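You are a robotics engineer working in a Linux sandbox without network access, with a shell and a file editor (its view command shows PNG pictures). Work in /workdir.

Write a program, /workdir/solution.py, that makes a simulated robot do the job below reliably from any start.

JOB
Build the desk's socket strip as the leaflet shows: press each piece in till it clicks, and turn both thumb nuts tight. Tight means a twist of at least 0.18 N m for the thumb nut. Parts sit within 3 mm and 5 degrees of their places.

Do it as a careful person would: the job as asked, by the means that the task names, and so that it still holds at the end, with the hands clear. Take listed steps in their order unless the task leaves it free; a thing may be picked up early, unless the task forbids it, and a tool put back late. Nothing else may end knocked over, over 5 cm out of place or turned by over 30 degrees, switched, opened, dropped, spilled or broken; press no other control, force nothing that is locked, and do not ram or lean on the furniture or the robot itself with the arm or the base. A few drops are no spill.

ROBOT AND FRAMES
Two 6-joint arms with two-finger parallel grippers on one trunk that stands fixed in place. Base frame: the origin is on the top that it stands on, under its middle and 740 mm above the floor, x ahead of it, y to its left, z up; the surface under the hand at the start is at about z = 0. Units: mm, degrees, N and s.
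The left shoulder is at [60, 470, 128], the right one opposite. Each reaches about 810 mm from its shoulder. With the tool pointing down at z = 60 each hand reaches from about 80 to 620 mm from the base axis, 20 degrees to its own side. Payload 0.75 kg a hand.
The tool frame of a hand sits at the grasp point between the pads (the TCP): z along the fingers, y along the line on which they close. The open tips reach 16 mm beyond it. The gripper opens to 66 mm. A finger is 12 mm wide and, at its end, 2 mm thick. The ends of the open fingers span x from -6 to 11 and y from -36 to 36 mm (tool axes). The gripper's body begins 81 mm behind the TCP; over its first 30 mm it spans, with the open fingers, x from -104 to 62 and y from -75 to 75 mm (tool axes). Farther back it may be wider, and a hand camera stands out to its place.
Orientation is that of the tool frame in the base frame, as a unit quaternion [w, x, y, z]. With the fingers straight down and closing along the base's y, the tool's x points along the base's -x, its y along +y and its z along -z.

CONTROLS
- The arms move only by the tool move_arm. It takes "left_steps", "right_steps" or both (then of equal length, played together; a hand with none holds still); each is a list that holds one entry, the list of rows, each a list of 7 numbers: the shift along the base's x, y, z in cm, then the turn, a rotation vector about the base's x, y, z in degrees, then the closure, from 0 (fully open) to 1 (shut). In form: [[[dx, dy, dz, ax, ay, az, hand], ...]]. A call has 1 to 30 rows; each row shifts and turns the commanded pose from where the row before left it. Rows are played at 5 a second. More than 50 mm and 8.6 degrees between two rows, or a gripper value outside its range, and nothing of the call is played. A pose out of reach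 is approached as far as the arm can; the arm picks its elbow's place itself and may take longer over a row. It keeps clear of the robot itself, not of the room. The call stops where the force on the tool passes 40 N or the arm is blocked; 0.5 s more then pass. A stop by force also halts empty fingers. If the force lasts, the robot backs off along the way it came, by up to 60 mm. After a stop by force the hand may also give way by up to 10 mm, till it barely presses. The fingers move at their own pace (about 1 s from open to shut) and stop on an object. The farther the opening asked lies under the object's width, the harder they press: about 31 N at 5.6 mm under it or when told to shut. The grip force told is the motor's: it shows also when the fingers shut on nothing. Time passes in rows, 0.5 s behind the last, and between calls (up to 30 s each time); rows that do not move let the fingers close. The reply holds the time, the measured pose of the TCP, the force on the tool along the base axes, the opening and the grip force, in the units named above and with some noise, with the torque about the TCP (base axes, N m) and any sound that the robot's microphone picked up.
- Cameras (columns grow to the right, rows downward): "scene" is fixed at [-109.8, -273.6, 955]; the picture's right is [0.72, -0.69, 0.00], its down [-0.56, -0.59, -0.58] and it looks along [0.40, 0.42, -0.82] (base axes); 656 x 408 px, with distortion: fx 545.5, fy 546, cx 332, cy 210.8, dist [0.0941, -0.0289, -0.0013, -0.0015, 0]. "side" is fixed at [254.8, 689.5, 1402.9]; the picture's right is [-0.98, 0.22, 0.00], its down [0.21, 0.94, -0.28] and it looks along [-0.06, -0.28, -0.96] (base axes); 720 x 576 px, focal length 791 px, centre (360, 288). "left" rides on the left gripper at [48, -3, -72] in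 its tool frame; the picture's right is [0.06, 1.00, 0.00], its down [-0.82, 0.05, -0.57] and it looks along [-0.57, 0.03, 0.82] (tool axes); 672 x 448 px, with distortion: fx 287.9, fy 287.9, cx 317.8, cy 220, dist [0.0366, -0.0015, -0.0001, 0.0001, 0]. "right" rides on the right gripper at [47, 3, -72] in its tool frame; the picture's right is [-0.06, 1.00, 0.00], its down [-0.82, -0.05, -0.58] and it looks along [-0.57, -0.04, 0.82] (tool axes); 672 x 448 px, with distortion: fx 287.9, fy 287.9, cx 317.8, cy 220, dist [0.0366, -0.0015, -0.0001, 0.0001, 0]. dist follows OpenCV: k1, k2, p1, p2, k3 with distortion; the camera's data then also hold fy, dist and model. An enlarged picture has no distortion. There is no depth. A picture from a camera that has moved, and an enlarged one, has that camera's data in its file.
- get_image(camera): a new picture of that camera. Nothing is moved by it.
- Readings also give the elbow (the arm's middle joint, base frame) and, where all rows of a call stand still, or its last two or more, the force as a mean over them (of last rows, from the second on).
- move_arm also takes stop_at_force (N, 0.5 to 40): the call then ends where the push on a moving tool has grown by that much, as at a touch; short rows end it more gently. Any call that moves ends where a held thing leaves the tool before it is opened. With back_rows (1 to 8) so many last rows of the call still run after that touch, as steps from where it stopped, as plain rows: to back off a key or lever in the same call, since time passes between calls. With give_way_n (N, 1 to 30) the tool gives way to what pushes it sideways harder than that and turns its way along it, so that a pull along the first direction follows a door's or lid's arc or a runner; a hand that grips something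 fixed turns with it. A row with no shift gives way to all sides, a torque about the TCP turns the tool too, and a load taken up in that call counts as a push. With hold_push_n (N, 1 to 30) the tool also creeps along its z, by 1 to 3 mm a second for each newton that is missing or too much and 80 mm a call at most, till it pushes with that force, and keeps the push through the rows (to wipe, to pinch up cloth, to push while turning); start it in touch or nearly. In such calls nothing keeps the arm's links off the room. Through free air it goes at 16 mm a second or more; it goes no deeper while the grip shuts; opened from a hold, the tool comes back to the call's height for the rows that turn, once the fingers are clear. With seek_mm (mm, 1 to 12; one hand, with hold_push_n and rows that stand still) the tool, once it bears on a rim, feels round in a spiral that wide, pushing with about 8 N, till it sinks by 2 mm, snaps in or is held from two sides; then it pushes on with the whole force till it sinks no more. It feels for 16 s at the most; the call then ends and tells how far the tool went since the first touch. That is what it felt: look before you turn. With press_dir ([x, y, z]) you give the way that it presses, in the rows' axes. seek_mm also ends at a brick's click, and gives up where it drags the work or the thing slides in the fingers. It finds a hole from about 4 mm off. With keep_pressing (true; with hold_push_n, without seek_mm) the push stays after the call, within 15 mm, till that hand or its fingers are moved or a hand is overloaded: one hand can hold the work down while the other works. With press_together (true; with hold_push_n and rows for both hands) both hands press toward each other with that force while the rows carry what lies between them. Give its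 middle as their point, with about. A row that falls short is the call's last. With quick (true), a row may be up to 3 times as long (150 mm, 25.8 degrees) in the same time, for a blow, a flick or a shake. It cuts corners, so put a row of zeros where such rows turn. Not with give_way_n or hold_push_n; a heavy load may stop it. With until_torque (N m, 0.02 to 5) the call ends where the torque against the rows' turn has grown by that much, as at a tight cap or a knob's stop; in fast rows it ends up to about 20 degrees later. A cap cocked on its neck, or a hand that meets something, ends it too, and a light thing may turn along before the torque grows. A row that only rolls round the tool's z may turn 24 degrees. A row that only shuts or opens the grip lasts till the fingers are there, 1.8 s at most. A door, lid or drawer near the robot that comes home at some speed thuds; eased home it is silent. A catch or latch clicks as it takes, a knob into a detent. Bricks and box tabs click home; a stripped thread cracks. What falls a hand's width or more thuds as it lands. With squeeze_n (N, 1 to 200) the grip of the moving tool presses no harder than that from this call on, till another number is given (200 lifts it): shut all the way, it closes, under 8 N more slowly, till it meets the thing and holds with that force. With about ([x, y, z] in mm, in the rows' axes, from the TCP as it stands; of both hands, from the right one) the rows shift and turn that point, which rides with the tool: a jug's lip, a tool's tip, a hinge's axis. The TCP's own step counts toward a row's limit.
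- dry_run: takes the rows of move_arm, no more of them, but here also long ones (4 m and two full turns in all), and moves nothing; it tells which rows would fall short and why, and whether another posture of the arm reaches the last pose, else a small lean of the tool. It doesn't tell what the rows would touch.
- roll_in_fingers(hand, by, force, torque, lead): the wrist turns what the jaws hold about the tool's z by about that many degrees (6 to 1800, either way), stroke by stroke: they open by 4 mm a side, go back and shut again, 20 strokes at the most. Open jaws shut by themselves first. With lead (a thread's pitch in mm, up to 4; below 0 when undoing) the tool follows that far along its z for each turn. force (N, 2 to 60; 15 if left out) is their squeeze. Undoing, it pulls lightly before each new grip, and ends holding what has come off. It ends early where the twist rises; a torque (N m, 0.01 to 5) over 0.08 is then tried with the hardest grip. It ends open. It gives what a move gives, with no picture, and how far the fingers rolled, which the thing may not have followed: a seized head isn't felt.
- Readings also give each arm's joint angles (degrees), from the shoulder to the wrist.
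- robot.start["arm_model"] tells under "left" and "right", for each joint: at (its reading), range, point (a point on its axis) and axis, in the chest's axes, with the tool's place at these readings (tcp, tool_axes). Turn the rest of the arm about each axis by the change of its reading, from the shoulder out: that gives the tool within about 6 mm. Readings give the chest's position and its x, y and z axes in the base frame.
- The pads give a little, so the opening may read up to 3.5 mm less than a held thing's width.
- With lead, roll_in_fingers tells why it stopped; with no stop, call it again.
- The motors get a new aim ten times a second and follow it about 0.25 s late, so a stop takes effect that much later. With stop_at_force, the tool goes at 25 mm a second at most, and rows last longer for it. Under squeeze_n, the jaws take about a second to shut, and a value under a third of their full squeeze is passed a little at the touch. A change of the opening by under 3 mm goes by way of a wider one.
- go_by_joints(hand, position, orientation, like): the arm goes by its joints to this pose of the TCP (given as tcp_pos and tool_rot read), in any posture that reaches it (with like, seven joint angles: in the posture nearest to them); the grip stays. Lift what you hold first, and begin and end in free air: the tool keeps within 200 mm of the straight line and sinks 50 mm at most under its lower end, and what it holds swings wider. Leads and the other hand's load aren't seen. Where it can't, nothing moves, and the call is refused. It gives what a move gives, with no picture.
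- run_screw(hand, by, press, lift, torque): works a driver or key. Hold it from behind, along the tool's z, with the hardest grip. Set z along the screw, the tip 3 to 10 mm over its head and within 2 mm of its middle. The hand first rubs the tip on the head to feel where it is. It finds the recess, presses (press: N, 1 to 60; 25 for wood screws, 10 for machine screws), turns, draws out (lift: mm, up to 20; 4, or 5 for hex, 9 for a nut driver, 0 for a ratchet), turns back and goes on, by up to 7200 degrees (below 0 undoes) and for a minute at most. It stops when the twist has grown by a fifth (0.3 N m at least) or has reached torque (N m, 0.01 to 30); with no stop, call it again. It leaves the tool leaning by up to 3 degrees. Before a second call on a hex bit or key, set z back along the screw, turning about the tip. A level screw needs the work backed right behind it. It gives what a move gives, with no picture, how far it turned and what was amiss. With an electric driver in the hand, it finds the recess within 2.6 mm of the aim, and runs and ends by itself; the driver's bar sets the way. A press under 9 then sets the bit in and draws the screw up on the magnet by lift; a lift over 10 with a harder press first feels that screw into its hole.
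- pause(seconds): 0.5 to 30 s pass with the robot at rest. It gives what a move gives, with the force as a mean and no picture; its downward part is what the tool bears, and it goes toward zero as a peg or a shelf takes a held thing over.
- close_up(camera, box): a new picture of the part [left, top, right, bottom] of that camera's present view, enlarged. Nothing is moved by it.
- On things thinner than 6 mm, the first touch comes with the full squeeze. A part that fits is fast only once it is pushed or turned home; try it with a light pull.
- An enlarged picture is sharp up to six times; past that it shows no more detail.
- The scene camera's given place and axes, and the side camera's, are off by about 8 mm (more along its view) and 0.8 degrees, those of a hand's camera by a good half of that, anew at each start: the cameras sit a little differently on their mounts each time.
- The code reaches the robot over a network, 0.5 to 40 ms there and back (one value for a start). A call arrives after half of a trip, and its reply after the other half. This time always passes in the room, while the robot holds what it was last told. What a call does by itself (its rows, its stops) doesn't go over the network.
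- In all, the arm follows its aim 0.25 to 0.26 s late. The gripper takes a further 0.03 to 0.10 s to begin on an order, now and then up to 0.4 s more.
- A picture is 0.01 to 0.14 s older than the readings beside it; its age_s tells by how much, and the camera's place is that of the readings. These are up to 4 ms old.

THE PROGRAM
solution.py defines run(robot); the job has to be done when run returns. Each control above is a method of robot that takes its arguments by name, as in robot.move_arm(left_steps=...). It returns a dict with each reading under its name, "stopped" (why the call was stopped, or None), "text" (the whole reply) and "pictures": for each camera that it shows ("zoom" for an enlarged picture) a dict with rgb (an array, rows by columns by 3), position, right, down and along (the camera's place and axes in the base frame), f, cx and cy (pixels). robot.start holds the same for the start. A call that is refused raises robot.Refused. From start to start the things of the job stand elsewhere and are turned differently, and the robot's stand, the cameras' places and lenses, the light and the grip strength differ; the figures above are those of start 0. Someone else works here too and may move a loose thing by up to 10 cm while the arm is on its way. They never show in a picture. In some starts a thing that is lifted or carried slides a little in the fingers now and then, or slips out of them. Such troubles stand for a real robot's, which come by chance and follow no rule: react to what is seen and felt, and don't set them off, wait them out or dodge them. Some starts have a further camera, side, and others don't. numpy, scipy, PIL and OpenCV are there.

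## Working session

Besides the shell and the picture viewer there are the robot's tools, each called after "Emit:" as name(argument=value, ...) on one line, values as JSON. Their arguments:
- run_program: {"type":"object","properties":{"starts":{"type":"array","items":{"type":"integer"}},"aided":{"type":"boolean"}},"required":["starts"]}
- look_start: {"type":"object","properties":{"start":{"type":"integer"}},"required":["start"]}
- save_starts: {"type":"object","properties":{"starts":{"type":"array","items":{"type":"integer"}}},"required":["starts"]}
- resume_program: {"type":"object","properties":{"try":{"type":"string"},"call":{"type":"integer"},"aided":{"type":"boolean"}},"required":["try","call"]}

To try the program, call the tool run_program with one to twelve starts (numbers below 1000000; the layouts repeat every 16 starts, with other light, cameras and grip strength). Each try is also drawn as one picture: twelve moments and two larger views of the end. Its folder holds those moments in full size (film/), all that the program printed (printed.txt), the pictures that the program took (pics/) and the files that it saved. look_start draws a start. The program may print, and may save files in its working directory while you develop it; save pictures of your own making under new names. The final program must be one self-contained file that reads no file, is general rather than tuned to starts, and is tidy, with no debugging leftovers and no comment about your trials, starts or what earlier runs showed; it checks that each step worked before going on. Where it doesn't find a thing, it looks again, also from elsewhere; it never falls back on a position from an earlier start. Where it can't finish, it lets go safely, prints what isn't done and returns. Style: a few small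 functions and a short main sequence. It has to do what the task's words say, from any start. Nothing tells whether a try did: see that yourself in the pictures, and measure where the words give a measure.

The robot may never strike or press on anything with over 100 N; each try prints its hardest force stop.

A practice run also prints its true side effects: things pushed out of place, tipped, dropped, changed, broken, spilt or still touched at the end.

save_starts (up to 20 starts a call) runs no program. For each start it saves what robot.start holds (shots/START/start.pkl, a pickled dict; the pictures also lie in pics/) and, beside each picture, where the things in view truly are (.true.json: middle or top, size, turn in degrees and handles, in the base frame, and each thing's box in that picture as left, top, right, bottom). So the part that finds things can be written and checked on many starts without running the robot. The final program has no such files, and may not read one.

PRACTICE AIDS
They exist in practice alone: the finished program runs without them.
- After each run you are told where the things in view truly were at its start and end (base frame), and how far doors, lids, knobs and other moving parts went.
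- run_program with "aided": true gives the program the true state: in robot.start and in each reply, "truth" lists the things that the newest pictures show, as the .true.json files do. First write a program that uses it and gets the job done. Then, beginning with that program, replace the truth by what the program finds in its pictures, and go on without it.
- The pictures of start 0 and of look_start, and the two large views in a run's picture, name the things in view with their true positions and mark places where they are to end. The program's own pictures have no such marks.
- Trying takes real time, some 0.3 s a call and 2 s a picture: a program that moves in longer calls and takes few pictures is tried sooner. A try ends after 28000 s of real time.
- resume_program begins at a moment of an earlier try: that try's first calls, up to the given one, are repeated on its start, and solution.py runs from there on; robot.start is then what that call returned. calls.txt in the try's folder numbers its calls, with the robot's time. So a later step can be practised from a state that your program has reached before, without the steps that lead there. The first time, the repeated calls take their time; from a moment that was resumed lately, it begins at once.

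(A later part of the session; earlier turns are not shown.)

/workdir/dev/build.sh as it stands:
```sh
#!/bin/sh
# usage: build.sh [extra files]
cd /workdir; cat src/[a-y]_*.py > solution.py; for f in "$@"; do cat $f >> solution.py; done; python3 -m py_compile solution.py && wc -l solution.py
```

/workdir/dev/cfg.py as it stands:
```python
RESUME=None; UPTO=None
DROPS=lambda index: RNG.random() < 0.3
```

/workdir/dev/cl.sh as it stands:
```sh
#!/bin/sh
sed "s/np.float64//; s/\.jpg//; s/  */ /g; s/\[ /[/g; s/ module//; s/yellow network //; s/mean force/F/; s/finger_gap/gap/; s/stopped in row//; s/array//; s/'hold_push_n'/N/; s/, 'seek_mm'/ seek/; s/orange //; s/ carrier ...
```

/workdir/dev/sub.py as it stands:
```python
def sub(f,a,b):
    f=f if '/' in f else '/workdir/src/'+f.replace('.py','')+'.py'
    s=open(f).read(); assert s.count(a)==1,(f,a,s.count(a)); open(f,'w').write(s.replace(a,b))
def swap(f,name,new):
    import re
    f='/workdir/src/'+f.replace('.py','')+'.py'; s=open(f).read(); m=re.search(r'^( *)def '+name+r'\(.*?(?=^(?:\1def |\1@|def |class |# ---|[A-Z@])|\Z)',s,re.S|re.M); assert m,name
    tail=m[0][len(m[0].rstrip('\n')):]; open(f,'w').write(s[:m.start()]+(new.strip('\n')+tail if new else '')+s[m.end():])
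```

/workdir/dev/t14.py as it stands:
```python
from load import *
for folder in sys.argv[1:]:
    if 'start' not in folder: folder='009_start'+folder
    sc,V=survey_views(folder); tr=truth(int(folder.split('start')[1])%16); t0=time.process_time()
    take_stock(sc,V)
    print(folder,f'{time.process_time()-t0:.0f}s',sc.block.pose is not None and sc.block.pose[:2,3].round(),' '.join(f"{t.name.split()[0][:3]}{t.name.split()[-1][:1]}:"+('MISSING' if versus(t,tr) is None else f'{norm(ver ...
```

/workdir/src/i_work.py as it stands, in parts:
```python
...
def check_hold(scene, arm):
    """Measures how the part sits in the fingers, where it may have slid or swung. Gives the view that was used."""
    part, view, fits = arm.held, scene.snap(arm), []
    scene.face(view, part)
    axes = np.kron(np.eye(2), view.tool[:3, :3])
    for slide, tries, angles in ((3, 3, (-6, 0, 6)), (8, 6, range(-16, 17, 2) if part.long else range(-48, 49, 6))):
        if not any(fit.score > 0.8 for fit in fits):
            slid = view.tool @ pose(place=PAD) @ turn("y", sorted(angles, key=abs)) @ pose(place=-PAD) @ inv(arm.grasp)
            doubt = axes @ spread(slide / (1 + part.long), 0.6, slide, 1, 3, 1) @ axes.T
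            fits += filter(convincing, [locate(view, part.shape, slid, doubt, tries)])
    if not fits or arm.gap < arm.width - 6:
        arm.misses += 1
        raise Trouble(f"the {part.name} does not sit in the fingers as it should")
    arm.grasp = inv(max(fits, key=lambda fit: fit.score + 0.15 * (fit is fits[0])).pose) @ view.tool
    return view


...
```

```bash
cd /workdir/dev; python3 - <<'E'
from sub import *
sub('i_work','''    arm.grasp = inv(max(fits, key=lambda fit: fit.score + 0.15 * (fit is fits[0])).pose) @ view.tool
''','''    slipped = fits[-1].score > fits[0].score + 0.15 and fits[-1].merit > fits[0].merit + 1.3
    arm.grasp = inv(fits[-1 if slipped else 0].pose) @ view.tool
''')
E
(timeout 550 python3 t14.py 024_start16 024_start18 024_start23 024_start24 024_start36 024_start45 021_start27 > /tmp/o1 & timeout 550 python3 t14.py 025_start3 025_start5 025_start6 025_start7 025_start9 025_start10 025_start12 021_start28 >/tmp/o2; wait); cat /tmp/o1 /tmp/o2 | cut -c1-220
```

```text
024_start16 40s [363. -39.] trot:4 blam:4 grem:7 whim:7 redm:4 grem:7 blum:1 facf:5 thun:6 thun:4 yeli:6 yeli:7 orac:6 whic:7 blac:7
024_start18 40s [367.  14.] trot:4 blam:2 grem:4 whim:1 redm:4 grem:3 blum:4 facf:4 thun:2 thun:7 yeli:7 yeli:4 orac:5 whic:3 blac:8
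024_start23 42s [366. -33.] trot:2 blam:5 grem:6 whim:0 redm:7 grem:4 blum:5 facf:4 thun:4 thun:4 yeli:2 yeli:8 orac:2 whic:3/-5 blac:5
024_start24 53s [ 364. -138.] trot:6 blam:6 grem:4 whim:7 redm:5 grem:6 blum:4 facf:6 thun:10 thun:4 yeli:11/-5 yeli:6/4 orac:15 whic:10 blac:15
024_start36 42s [320. -82.] trot:2 blam:5 grem:4 whim:4 redm:4 grem:3 blum:3 facf:2 thun:6 thun:3 yeli:5 yeli:3/3 orac:7 whic:8 blac:7
024_start45 39s [ 363. -130.] trot:2 blam:6 grem:3 whim:3 redm:5 grem:3 blum:6 facf:4 thun:3 thun:5 yeli:4/12 yeli:2/-10 orac:2 whic:6 blac:7
021_start27 42s [361. -39.] trot:4 blam:3 grem:3 whim:5 redm:1 grem:1 blum:5 facf:6 thun:9 thun:4 yeli:7/7 yeli:6/3 orac:9 whic:4 blac:6
025_start3 40s [312. -80.] trot:5 blam:7 grem:7 whim:7 redm:6 grem:10 blum:7 facf:5 thun:7 thun:3 yeli:6/-6 yeli:6 orac:6 whic:9 blac:4
025_start5 42s [ 364. -140.] trot:4 blam:11 grem:10 whim:12 redm:12 grem:8 blum:14 facf:6 thun:4 thun:6 yeli:9 yeli:6 orac:14 whic:9 blac:MISSING
025_start6 36s [ 358. -132.] trot:6 blam:5 grem:6 whim:6 redm:7 grem:10 blum:8 facf:10 thun:7 thun:7 yeli:9 yeli:9 orac:7 whic:14 blac:10
025_start7 44s [376. -37.] trot:2 blam:MISSING grem:6 whim:6 redm:8 grem:4 blum:8 facf:2 thun:4 thun:3 yeli:6/-6 yeli:3 orac:2 whic:4 blac:8
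025_start9 40s [ 368. -134.] trot:3 blam:3 grem:1 whim:2 redm:5 grem:6 blum:3 facf:1 thun:2 thun:5 yeli:4 yeli:5/14 orac:6 whic:7 blac:9
025_start10 42s [ 363. -129.] trot:6 blam:5 grem:7 whim:7 redm:9 grem:6 blum:9 facf:5 thun:3 thun:4 yeli:6/5 yeli:3 orac:5 whic:22/14 blac:14
025_start12 39s [ 368. -128.] trot:4 blam:7 grem:5 whim:7 redm:8 grem:7 blum:8 facf:4 thun:3 thun:4 yeli:4 yeli:5 orac:4 whic:5 blac:8Traceback (most recent call last):
  File "/workdir/dev/t14.py", line 4, in <module>
    sc,V=survey_views(folder); tr=truth(int(folder.split('start')[1])%16); t0=time.process_time()
         ~~~~~~~~~~~~^^^^^^^^
  File "/workdir/dev/load.py", line 33, in survey_views
    rb=Shown(); rb.start,L=calls(folder); sc=Scene(rb); V=[]; n=0
                           ~~~~~^^^^^^^^
  File "/workdir/dev/load.py", line 23, in calls
    f=open(f'/workdir/runs/{folder}/calls.pkl','rb'); start=pickle.load(f); L=[]
FileNotFoundError: [Errno 2] No such file or directory: '/workdir/runs/021_start28/calls.pkl'
```

```bash
cd /workdir; grep -m16 "  find " runs/025_start5/log.txt | grep -i "black"; grep -m16 "  find " runs/025_start7/log.txt | grep -i black; cd dev; SRC=src_v5pre python3 t14.py 025_start5 & SRC=src_v5pre python3 t14.py 025_start7; wait; grep -c "search" ../runs/024*/log.txt
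```

```text
  find black switch module [221.2 364.2  17. ] yaw 68 tilt 0
  find black charger ? MISSING
  find black switch module [516.6 560.6  16.9] yaw 153 tilt 0
  find black charger [ 508.9 -130.5    9.5] yaw -161 tilt 90
025_start5 40s [ 363. -140.] trot:4 blam:11 grem:9 whim:13 redm:12 grem:8 blum:14 facf:6 thun:5 thun:6 yeli:6/-3 yeli:9 orac:14 whic:9 blac:MISSING
025_start7 48s [375. -36.] trot:2 blam:MISSING grem:6 whim:6 redm:8 grem:3 blum:8 facf:2 thun:4 thun:3 yeli:7/83 yeli:4/86 orac:2 whic:4 blac:7
../runs/024_start16/log.txt:3
../runs/024_start18/log.txt:1
../runs/024_start23/log.txt:1
../runs/024_start24/log.txt:4
../runs/024_start33/log.txt:6
../runs/024_start36/log.txt:6
../runs/024_start45/log.txt:7
../runs/024_start47/log.txt:5
```

```bash
cd /workdir; cp -r src dev/src_v5; echo "RESUME=None; UPTO=None" > dev/cfg.py; dev/build.sh dev/dbg.py dev/cfg.py; python3 -m pyflakes solution.py 2>/dev/null | head; rm -rf /tmp/holds/*_start3_* ; df -h /workdir /tmp | cat
```

```text
1779 solution.py
Filesystem      Size  Used Avail Use% Mounted on
/dev/vda        252G   14G   69G  17% /
/dev/vda        252G   14G   69G  17% /
```

Emit:
run_program(starts=[49,51,52,53,54,57,58,59,60,61,62,63])

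```text
start 49: the program ran to its end; ended at 1288 s after 824 calls; force stops 0; side effects: none; picture: runs/026_start49/film.png
truly, at the start (base frame, mm): socket trough middle [310.0, 85.0, 26.0], turned -92.0 degrees; face frame middle [438.0, 175.0, 8.0], turned -87.0 degrees; black switch module middle [74.0, 229.0, 19.0], turned -60.0 degrees; grey fuse module middle [584.0, 387.0, 17.0], turned 56.0 degrees; white socket module middle [236.0, 387.0, 17.0], turned 133.0 degrees; red socket module middle [428.0, 453.0, 17.0], turned -35.0 degrees; green charging module middle [167.0, 136.0, 17.0], turned 143.0 degrees; blue network module middle [313.0, 379.0, 17.0], turned -81.0 degrees; thumb nut middle [506.0, -232.0, 8.0], turned 94.0 degrees; yellow network insert middle [184.0, -123.0, 15.0], turned 7.0 degrees; thumb nut middle [455.0, -76.0, 8.0], turned 158.0 degrees; yellow network insert middle [103.0, -191.0, 15.0], turned -100.0 degrees; white charger middle [442.0, -249.0, 12.0], turned -161.0 degrees; black charger middle [220.0, -5.0, 12.0], turned 174.0 degrees; orange fuse carrier middle [92.0, 84.0, 15.0], turned -119.0 degrees; red spray head middle [251.0, -340.0, 37.0], turned -90.0 degrees
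truly, at the end (base frame, mm): socket trough middle [310.0, 84.0, 26.0], turned -93.0 degrees; face frame middle [310.0, 85.0, 32.0], turned -93.0 degrees; black switch module middle [317.0, 207.0, 27.0], turned -93.0 degrees; grey fuse module middle [314.0, 158.0, 25.0], turned 87.0 degrees; white socket module middle [312.0, 109.0, 25.0], turned 87.0 degrees; red socket module middle [309.0, 60.0, 25.0], turned 87.0 degrees; green charging module middle [306.0, 11.0, 25.0], turned 87.0 degrees; blue network module middle [304.0, -38.0, 25.0], turned 87.0 degrees; thumb nut middle [301.0, -84.0, 48.0], turned -173.0 degrees; yellow network insert middle [303.0, -49.0, 42.0], turned 87.0 degrees; thumb nut middle [319.0, 252.0, 48.0], turned 151.0 degrees; yellow network insert middle [304.0, -27.0, 41.0], turned -93.0 degrees; white charger middle [312.0, 109.0, 52.0], turned 87.0 degrees; black charger middle [309.0, 60.0, 57.0], turned 87.0 degrees; orange fuse carrier middle [314.0, 158.0, 41.0], turned -68.0 degrees; red label bottle middle [330.0, -428.0, 67.0], turned -90.0 degrees
Trouble: the red socket module is not where it was.
The socket strip is built.

start 51: the program ran to its end; ended at 1373 s after 808 calls; force stops 0; side effects: none; picture: runs/026_start51/film.png
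truly, at the start (base frame, mm): socket trough middle [222.0, 153.0, 26.0], turned -96.0 degrees; face frame middle [334.0, 169.0, 8.0], turned -87.0 degrees; black switch module middle [426.0, 373.0, 19.0], turned 171.0 degrees; grey fuse module middle [186.0, 393.0, 17.0], turned -93.0 degrees; white socket module middle [535.0, 451.0, 17.0], turned -144.0 degrees; red socket module middle [395.0, 449.0, 17.0], turned 77.0 degrees; green charging module middle [81.0, 303.0, 17.0], turned -79.0 degrees; blue network module middle [293.0, 451.0, 17.0], turned -130.0 degrees; thumb nut middle [106.0, 49.0, 8.0], turned 141.0 degrees; yellow network insert middle [93.0, -65.0, 15.0], turned 22.0 degrees; thumb nut middle [342.0, -164.0, 8.0], turned 84.0 degrees; yellow network insert middle [291.0, -220.0, 15.0], turned 144.0 degrees; white charger middle [132.0, -187.0, 12.0], turned -18.0 degrees; black charger middle [437.0, -159.0, 12.0], turned 49.0 degrees; orange fuse carrier middle [428.0, 189.0, 15.0], turned 16.0 degrees; blue label bottle middle [370.0, -378.0, 67.0], turned -90.0 degrees
truly, at the end (base frame, mm): socket trough middle [221.0, 151.0, 26.0], turned -96.0 degrees; face frame middle [221.0, 152.0, 32.0], turned -96.0 degrees; black switch module middle [234.0, 273.0, 27.0], turned 84.0 degrees; grey fuse module middle [229.0, 224.0, 25.0], turned 174.0 degrees; white socket module middle [224.0, 175.0, 25.0], turned 83.0 degrees; red socket module middle [218.0, 127.0, 25.0], turned -96.0 degrees; green charging module middle [213.0, 78.0, 25.0], turned -96.0 degrees; blue network module middle [208.0, 29.0, 25.0], turned 84.0 degrees; thumb nut middle [239.0, 318.0, 48.0], turned 87.0 degrees; yellow network insert middle [209.0, 41.0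, 41.0], turned 84.0 degrees; thumb nut middle [203.0, -16.0, 48.0], turned 100.0 degrees; yellow network insert middle [207.0, 19.0, 42.0], turned 85.0 degrees; white charger middle [224.0, 176.0, 52.0], turned 83.0 degrees; black charger middle [218.0, 126.0, 57.0], turned 84.0 degrees; orange fuse carrier middle [229.0, 224.0, 41.0], turned -62.0 degrees; red label bottle middle [280.0, -378.0, 67.0], turned -90.0 degrees
Trouble: the thumb nut is not where it was.
Trouble: the left arm was stopped: stopped in row 10 (left hand): the held thing left the tool; the commanded pose is now the measured one.
The socket strip is built.

start 52: the program ran to its end; ended at 1353 s after 816 calls; force stops 0; side effects: none; picture: runs/026_start52/film.png
truly, at the start (base frame, mm): socket trough middle [230.0, 170.0, 26.0], turned -90.0 degrees; face frame middle [355.0, 170.0, 8.0], turned -90.0 degrees; black switch module middle [276.0, 452.0, 19.0], turned -57.0 degrees; grey fuse module middle [440.0, 427.0, 17.0], turned 73.0 degrees; white socket module middle [418.0, 507.0, 17.0], turned 155.0 degrees; red socket module middle [434.0, 179.0, 17.0], turned 45.0 degrees; green charging module middle [153.0, 345.0, 17.0], turned -112.0 degrees; blue network module middle [355.0, 428.0, 17.0], turned -121.0 degrees; thumb nut middle [294.0, 60.0, 8.0], turned 11.0 degrees; yellow network insert middle [233.0, -46.0, 15.0], turned -35.0 degrees; thumb nut middle [362.0, -146.0, 8.0], turned 41.0 degrees; yellow network insert middle [147.0, 155.0, 15.0], turned -121.0 degrees; white charger middle [437.0, 3.0, 12.0], turned -34.0 degrees; black charger middle [93.0, -50.0, 12.0], turned -12.0 degrees; orange fuse carrier middle [476.0, -164.0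, 15.0], turned 43.0 degrees; blue label bottle middle [370.0, -378.0, 67.0], turned -90.0 degrees
truly, at the end (base frame, mm): socket trough middle [229.0, 175.0, 26.0], turned -90.0 degrees; face frame middle [229.0, 174.0, 32.0], turned -91.0 degrees; black switch module middle [229.0, 297.0, 27.0], turned -90.0 degrees; grey fuse module middle [229.0, 248.0, 25.0], turned -90.0 degrees; white socket module middle [229.0, 199.0, 25.0], turned 90.0 degrees; red socket module middle [229.0, 150.0, 25.0], turned 90.0 degrees; green charging module middle [228.0, 101.0, 25.0], turned 90.0 degrees; blue network module middle [228.0, 52.0, 25.0], turned 89.0 degrees; thumb nut middle [228.0, 7.0, 48.0], turned -163.0 degrees; yellow network insert middle [228.0, 63.0, 41.0], turned 89.0 degrees; thumb nut middle [230.0, 343.0, 48.0], turned 74.0 degrees; yellow network insert middle [228.0, 41.0, 41.0], turned -91.0 degrees; white charger middle [229.0, 199.0, 52.0], turned -90.0 degrees; black charger middle [229.0, 150.0, 57.0], turned -90.0 degrees; orange fuse carrier middle [229.0, 248.0, 41.0], turned -176.0 degrees; red label bottle middle [280.0, -378.0, 67.0], turned -90.0 degrees
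The socket strip is built.

start 53: the program ran to its end; ended at 1549 s after 921 calls; force stops 0; side effects: none; picture: runs/026_start53/film.png
truly, at the start (base frame, mm): socket trough middle [209.0, 21.0, 26.0], turned 95.0 degrees; face frame middle [390.0, 79.0, 8.0], turned -87.0 degrees; black switch module middle [213.0, 366.0, 19.0], turned 68.0 degrees; grey fuse module middle [135.0, 308.0, 17.0], turned -113.0 degrees; white socket module middle [402.0, 330.0, 17.0], turned -33.0 degrees; red socket module middle [300.0, 303.0, 17.0], turned 176.0 degrees; green charging module middle [470.0, 6.0, 17.0], turned -2.0 degrees; blue network module middle [484.0, 376.0, 17.0], turned 132.0 degrees; thumb nut middle [173.0, -204.0, 8.0], turned 108.0 degrees; yellow network insert middle [249.0, -244.0, 15.0], turned 136.0 degrees; thumb nut middle [301.0, -197.0, 8.0], turned -11.0 degrees; yellow network insert middle [467.0, -60.0, 15.0], turned 164.0 degrees; white charger middle [302.0, 60.0, 12.0], turned 128.0 degrees; black charger middle [631.0, -188.0, 12.0], turned -35.0 degrees; orange fuse carrier middle [493.0, 183.0, 15.0], turned 32.0 degrees; red spray head middle [251.0, -340.0, 37.0], turned -90.0 degrees
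truly, at the end (base frame, mm): socket trough middle [210.0, 22.0, 26.0], turned 95.0 degrees; face frame middle [210.0, 23.0, 32.0], turned -85.0 degrees; black switch module middle [221.0, -100.0, 27.0], turned -85.0 degrees; grey fuse module middle [217.0, -51.0, 25.0], turned 5.0 degrees; white socket module middle [212.0, -2.0, 25.0], turned -85.0 degrees; red socket module middle [208.0, 46.0, 25.0], turned -85.0 degrees; green charging module middle [204.0, 95.0, 25.0], turned -85.0 degrees; blue network module middle [199.0, 144.0, 25.0], turned 95.0 degrees; thumb nut middle [225.0, -145.0, 48.0], turned 148.0 degrees; yellow network insert middle [200.0, 133.0, 41.0], turned -85.0 degrees; thumb nut middle [195.0, 189.0, 48.0], turned 128.0 degrees; yellow network insert middle [198.0, 155.0, 41.0], turned -85.0 degrees; white charger middle [212.0, -3.0, 52.0], turned 95.0 degrees; black charger middle [208.0, 47.0, 58.0], turned 95.0 degrees; orange fuse carrier middle [217.0, -51.0, 41.0], turned -124.0 degrees; red label bottle middle [330.0, -428.0, 67.0], turned -90.0 degrees
Trouble: the left arm was stopped: stopped in row 5 (left hand): the held thing left the tool; the commanded pose is now the measured one.
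Trouble: the red socket module is not where it was.
Trouble: the trough is not where it was.
Trouble: the white charger did not go in.
The socket strip is built.

start 54: the program ran to its end; ended at 1368 s after 866 calls; force stops 0; side effects: none; picture: runs/026_start54/film.png
truly, at the start (base frame, mm): socket trough middle [305.0, 130.0, 26.0], turned -92.0 degrees; face frame middle [426.0, 106.0, 8.0], turned 84.0 degrees; black switch module middle [293.0, 388.0, 19.0], turned -113.0 degrees; grey fuse module middle [539.0, 416.0, 17.0], turned -159.0 degrees; white socket module middle [407.0, 388.0, 17.0], turned 110.0 degrees; red socket module middle [213.0, 98.0, 17.0], turned 53.0 degrees; green charging module middle [139.0, 301.0, 17.0], turned -103.0 degrees; blue network module middle [163.0, 180.0, 17.0], turned 116.0 degrees; thumb nut middle [360.0, -196.0, 8.0], turned -132.0 degrees; yellow network insert middle [476.0, -222.0, 15.0], turned 22.0 degrees; thumb nut middle [431.0, -198.0, 8.0], turned -169.0 degrees; yellow network insert middle [485.0, -293.0, 15.0], turned 100.0 degrees; white charger middle [58.0, -84.0, 12.0], turned -177.0 degrees; black charger middle [249.0, -195.0, 12.0], turned 157.0 degrees; orange fuse carrier middle [189.0, -124.0, 15.0], turned 175.0 degrees; red spray head middle [251.0, -340.0, 37.0], turned -90.0 degrees
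truly, at the end (base frame, mm): socket trough middle [302.0, 127.0, 26.0], turned -93.0 degrees; face frame middle [302.0, 127.0, 32.0], turned 87.0 degrees; black switch module middle [309.0, 249.0, 28.0], turned -93.0 degrees; grey fuse module middle [306.0, 200.0, 25.0], turned -4.0 degrees; white socket module middle [304.0, 151.0, 25.0], turned 87.0 degrees; red socket module middle [301.0, 102.0, 25.0], turned 86.0 degrees; green charging module middle [298.0, 53.0, 25.0], turned -94.0 degrees; blue network module middle [295.0, 5.0, 25.0], turned 87.0 degrees; thumb nut middle [292.0, -41.0, 48.0], turned 117.0 degrees; yellow network insert middle [294.0, -6.0, 42.0], turned 85.0 degrees; thumb nut middle [312.0, 294.0, 48.0], turned 72.0 degrees; yellow network insert middle [296.0, 16.0, 41.0], turned -93.0 degrees; white charger middle [304.0, 152.0, 52.0], turned 87.0 degrees; black charger middle [301.0, 102.0, 57.0], turned 86.0 degrees; orange fuse carrier middle [306.0, 200.0, 41.0], turned -55.0 degrees; red label bottle middle [330.0, -428.0, 67.0], turned -90.0 degrees
The socket strip is built.

start 57: the simulator could not run this start; take another

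start 58: the program ran to its end; ended at 2125 s after 1127 calls; force stops 2, the hardest at 48 N; side effects: none; picture: runs/026_start58/film.png
truly, at the start (base frame, mm): socket trough middle [177.0, 72.0, 26.0], turned 118.0 degrees; face frame middle [410.0, 127.0, 8.0], turned -111.0 degrees; black switch module middle [252.0, 311.0, 19.0], turned -43.0 degrees; grey fuse module middle [527.0, 373.0, 17.0], turned 105.0 degrees; white socket module middle [623.0, 430.0, 17.0], turned -124.0 degrees; red socket module middle [450.0, 361.0, 17.0], turned -86.0 degrees; green charging module middle [382.0, 391.0, 17.0], turned -13.0 degrees; blue network module middle [137.0, 330.0, 17.0], turned -123.0 degrees; thumb nut middle [140.0, -153.0, 8.0], turned 153.0 degrees; yellow network insert middle [507.0, -128.0, 15.0], turned -73.0 degrees; thumb nut middle [405.0, -217.0, 8.0], turned -166.0 degrees; yellow network insert middle [349.0, -180.0, 15.0], turned 167.0 degrees; white charger middle [323.0, -270.0, 12.0], turned 32.0 degrees; black charger middle [564.0, -248.0, 12.0], turned 111.0 degrees; orange fuse carrier middle [493.0, -85.0, 15.0], turned -96.0 degrees; red spray head middle [251.0, -340.0, 37.0], turned -90.0 degrees
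truly, at the end (base frame, mm): socket trough middle [176.0, 73.0, 26.0], turned 118.0 degrees; face frame middle [176.0, 73.0, 32.0], turned 118.0 degrees; black switch module middle [233.0, -35.0, 27.0], turned -62.0 degrees; grey fuse module middle [210.0, 8.0, 25.0], turned 118.0 degrees; white socket module middle [187.0, 51.0, 25.0], turned 118.0 degrees; red socket module middle [164.0, 95.0, 25.0], turned -62.0 degrees; green charging module middle [142.0, 138.0, 25.0], turned -62.0 degrees; blue network module middle [119.0, 182.0, 25.0], turned 118.0 degrees; thumb nut middle [254.0, -76.0, 48.0], turned 58.0 degrees; yellow network insert middle [124.0, 172.0, 41.0], turned 117.0 degrees; thumb nut middle [98.0, 222.0, 48.0], turned -35.0 degrees; yellow network insert middle [114.0, 191.0, 41.0], turned 118.0 degrees; white charger middle [187.0, 52.0, 53.0], turned 118.0 degrees; black charger middle [121.0, -171.0, 12.0], turned 180.0 degrees; orange fuse carrier middle [210.0, 8.0, 41.0], turned -28.0 degrees; red label bottle middle [330.0, -428.0, 67.0], turned -90.0 degrees
Trouble: the right arm was stopped: stopped in row 11 (right hand): the held thing left the tool; the commanded pose is now the measured one.
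Trouble: the black charger does not sit in the fingers as it should.
Trouble: the black charger does not sit in the fingers as it should.
Trouble: the right arm was stopped: stopped in row 5 (right hand): the held thing left the tool; the commanded pose is now the measured one.
Not fitted: black charger.

start 59: the program ran to its end; ended at 1756 s after 1012 calls; force stops 0; side effects: none; picture: runs/026_start59/film.png
truly, at the start (base frame, mm): socket trough middle [276.0, 184.0, 26.0], turned -89.0 degrees; face frame middle [405.0, 220.0, 8.0], turned -90.0 degrees; black switch module middle [469.0, 581.0, 19.0], turned 160.0 degrees; grey fuse module middle [460.0, 476.0, 17.0], turned -107.0 degrees; white socket module middle [318.0, 471.0, 17.0], turned -18.0 degrees; red socket module middle [205.0, 439.0, 17.0], turned -13.0 degrees; green charging module middle [487.0, 363.0, 17.0], turned -177.0 degrees; blue network module middle [232.0, 557.0, 17.0], turned -71.0 degrees; thumb nut middle [353.0, -130.0, 8.0], turned 140.0 degrees; yellow network insert middle [480.0, -80.0, 15.0], turned -174.0 degrees; thumb nut middle [341.0, 188.0, 8.0], turned -64.0 degrees; yellow network insert middle [164.0, 34.0, 15.0], turned -47.0 degrees; white charger middle [480.0, 181.0, 12.0], turned 163.0 degrees; black charger middle [159.0, 211.0, 12.0], turned 141.0 degrees; orange fuse carrier middle [295.0, -115.0, 15.0], turned 45.0 degrees; blue label bottle middle [420.0, -328.0, 67.0], turned -90.0 degrees
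truly, at the end (base frame, mm): socket trough middle [271.0, 178.0, 26.0], turned -90.0 degrees; face frame middle [272.0, 178.0, 32.0], turned -90.0 degrees; black switch module middle [272.0, 301.0, 27.0], turned 90.0 degrees; grey fuse module middle [272.0, 252.0, 25.0], turned -180.0 degrees; white socket module middle [272.0, 203.0, 25.0], turned -90.0 degrees; red socket module middle [271.0, 154.0, 25.0], turned -90.0 degrees; green charging module middle [271.0, 105.0, 25.0], turned -90.0 degrees; blue network module middle [271.0, 56.0, 25.0], turned 90.0 degrees; thumb nut middle [271.0, 10.0, 48.0], turned 23.0 degrees; yellow network insert middle [271.0, 45.0, 41.0], turned -91.0 degrees; thumb nut middle [272.0, 346.0, 48.0], turned 0.0 degrees; yellow network insert middle [271.0, 67.0, 41.0], turned -91.0 degrees; white charger middle [271.0, 203.0, 52.0], turned -90.0 degrees; black charger middle [271.0, 154.0, 57.0], turned -90.0 degrees; orange fuse carrier middle [272.0, 252.0, 41.0], turned 6.0 degrees; red label bottle middle [330.0, -328.0, 67.0], turned -90.0 degrees
Trouble: the orange fuse carrier is not where it was.
Trouble: the orange fuse carrier is not where it was.
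Trouble: the orange fuse carrier is not where it was.
Trouble: the orange fuse carrier was not found.
Trouble: the orange fuse carrier is not where it was.
The socket strip is built.

start 60: the simulator could not run this start; take another

start 61: the simulator could not run this start; take another

start 62: the program ran to its end; ended at 1601 s after 953 calls; force stops 0; side effects: none; picture: runs/026_start62/film.png
truly, at the start (base frame, mm): socket trough middle [330.0, 134.0, 26.0], turned 92.0 degrees; face frame middle [405.0, 170.0, 8.0], turned -90.0 degrees; black switch module middle [486.0, 361.0, 19.0], turned 69.0 degrees; grey fuse module middle [147.0, 270.0, 17.0], turned 95.0 degrees; white socket module middle [591.0, 433.0, 17.0], turned 5.0 degrees; red socket module middle [264.0, 392.0, 17.0], turned -22.0 degrees; green charging module middle [194.0, 138.0, 17.0], turned -42.0 degrees; blue network module middle [345.0, 413.0, 17.0], turned -42.0 degrees; thumb nut middle [184.0, -156.0, 8.0], turned 125.0 degrees; yellow network insert middle [357.0, -148.0, 15.0], turned -172.0 degrees; thumb nut middle [543.0, -110.0, 8.0], turned 150.0 degrees; yellow network insert middle [433.0, -167.0, 15.0], turned -60.0 degrees; white charger middle [164.0, 29.0, 12.0], turned -125.0 degrees; black charger middle [527.0, -238.0, 12.0], turned -60.0 degrees; orange fuse carrier middle [639.0, -83.0, 15.0], turned -139.0 degrees; red spray head middle [251.0, -290.0, 37.0], turned -90.0 degrees
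truly, at the end (base frame, mm): socket trough middle [318.0, 127.0, 26.0], turned 93.0 degrees; face frame middle [318.0, 127.0, 32.0], turned 93.0 degrees; black switch module middle [325.0, 4.0, 27.0], turned -87.0 degrees; grey fuse module middle [322.0, 53.0, 25.0], turned 93.0 degrees; white socket module middle [319.0, 102.0, 25.0], turned 94.0 degrees; red socket module middle [317.0, 151.0, 25.0], turned -87.0 degrees; green charging module middle [314.0, 200.0, 25.0], turned -87.0 degrees; blue network module middle [311.0, 249.0, 25.0], turned -87.0 degrees; thumb nut middle [327.0, -41.0, 48.0], turned 40.0 degrees; yellow network insert middle [311.0, 260.0, 41.0], turned 93.0 degrees; thumb nut middle [309.0, 294.0, 48.0], turned -31.0 degrees; yellow network insert middle [312.0, 238.0, 41.0], turned 93.0 degrees; white charger middle [319.0, 102.0, 53.0], turned 94.0 degrees; black charger middle [317.0, 151.0, 57.0], turned 93.0 degrees; orange fuse carrier middle [322.0, 53.0, 41.0], turned -80.0 degrees; red label bottle middle [330.0, -378.0, 67.0], turned -90.0 degrees
Trouble: the orange fuse carrier did not go in.
The socket strip is built.

start 63: the program ran to its end; ended at 1487 s after 590 calls; force stops 0; side effects: none; picture: runs/026_start63/film.png
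truly, at the start (base frame, mm): socket trough middle [298.0, 114.0, 26.0], turned -85.0 degrees; face frame middle [402.0, 103.0, 8.0], turned -90.0 degrees; black switch module middle [200.0, 221.0, 19.0], turned -149.0 degrees; grey fuse module middle [120.0, 304.0, 17.0], turned -41.0 degrees; white socket module middle [319.0, 355.0, 17.0], turned 30.0 degrees; red socket module middle [345.0, 479.0, 17.0], turned 110.0 degrees; green charging module middle [473.0, 388.0, 17.0], turned -93.0 degrees; blue network module middle [239.0, 445.0, 17.0], turned -148.0 degrees; thumb nut middle [215.0, -135.0, 8.0], turned -158.0 degrees; yellow network insert middle [201.0, -185.0, 15.0], turned -79.0 degrees; thumb nut middle [307.0, -210.0, 8.0], turned -88.0 degrees; yellow network insert middle [465.0, 96.0, 15.0], turned -95.0 degrees; white charger middle [162.0, -247.0, 12.0], turned -47.0 degrees; black charger middle [534.0, -237.0, 12.0], turned 33.0 degrees; orange fuse carrier middle [468.0, -206.0, 15.0], turned 61.0 degrees; leaflet middle [608.0, 79.0, 133.0], turned -86.0 degrees
truly, at the end (base frame, mm): socket trough middle [298.0, 114.0, 26.0], turned -85.0 degrees; face frame middle [340.0, 103.0, 28.0], turned -87.0 degrees; black switch module middle [288.0, 236.0, 27.0], turned -85.0 degrees; grey fuse module middle [292.0, 187.0, 25.0], turned -85.0 degrees; white socket module middle [296.0, 138.0, 26.0], turned -85.0 degrees; red socket module middle [300.0, 90.0, 25.0], turned 95.0 degrees; green charging module middle [304.0, 41.0, 26.0], turned -85.0 degrees; blue network module middle [308.0, -8.0, 25.0], turned -85.0 degrees; thumb nut middle [215.0, -135.0, 8.0], turned -158.0 degrees; yellow network insert middle [201.0, -185.0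, 15.0], turned -79.0 degrees; thumb nut middle [307.0, -210.0, 8.0], turned -88.0 degrees; yellow network insert middle [465.0, 96.0, 15.0], turned -95.0 degrees; white charger middle [162.0, -247.0, 12.0], turned -47.0 degrees; black charger middle [534.0, -237.0, 12.0], turned 33.0 degrees; orange fuse carrier middle [468.0, -206.0, 15.0], turned 61.0 degrees; red label bottle middle [330.0, -428.0, 67.0], turned -90.0 degrees
Trouble: the left arm was stopped: stopped in row 11 (left hand): the held thing left the tool; the commanded pose is now the measured one.
Trouble: the face frame does not sit in the fingers as it should.
Trouble: the face frame was not found.
Trouble: the face frame is not where it was.
Trouble: the face frame is not where it was.
Trouble: the face frame is not where it was.
Trouble: the face frame is not where it was.
Trouble: neither hand can get at the face frame.
Trouble: the face frame was not found.
Trouble: the face frame was not found.
Trouble: the face frame was not found.
Trouble: the face frame is not where it was.
Not fitted: face frame, thumb nut, thumb nut, yellow network insert, yellow network insert, orange fuse carrier, white charger, black charger.
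```

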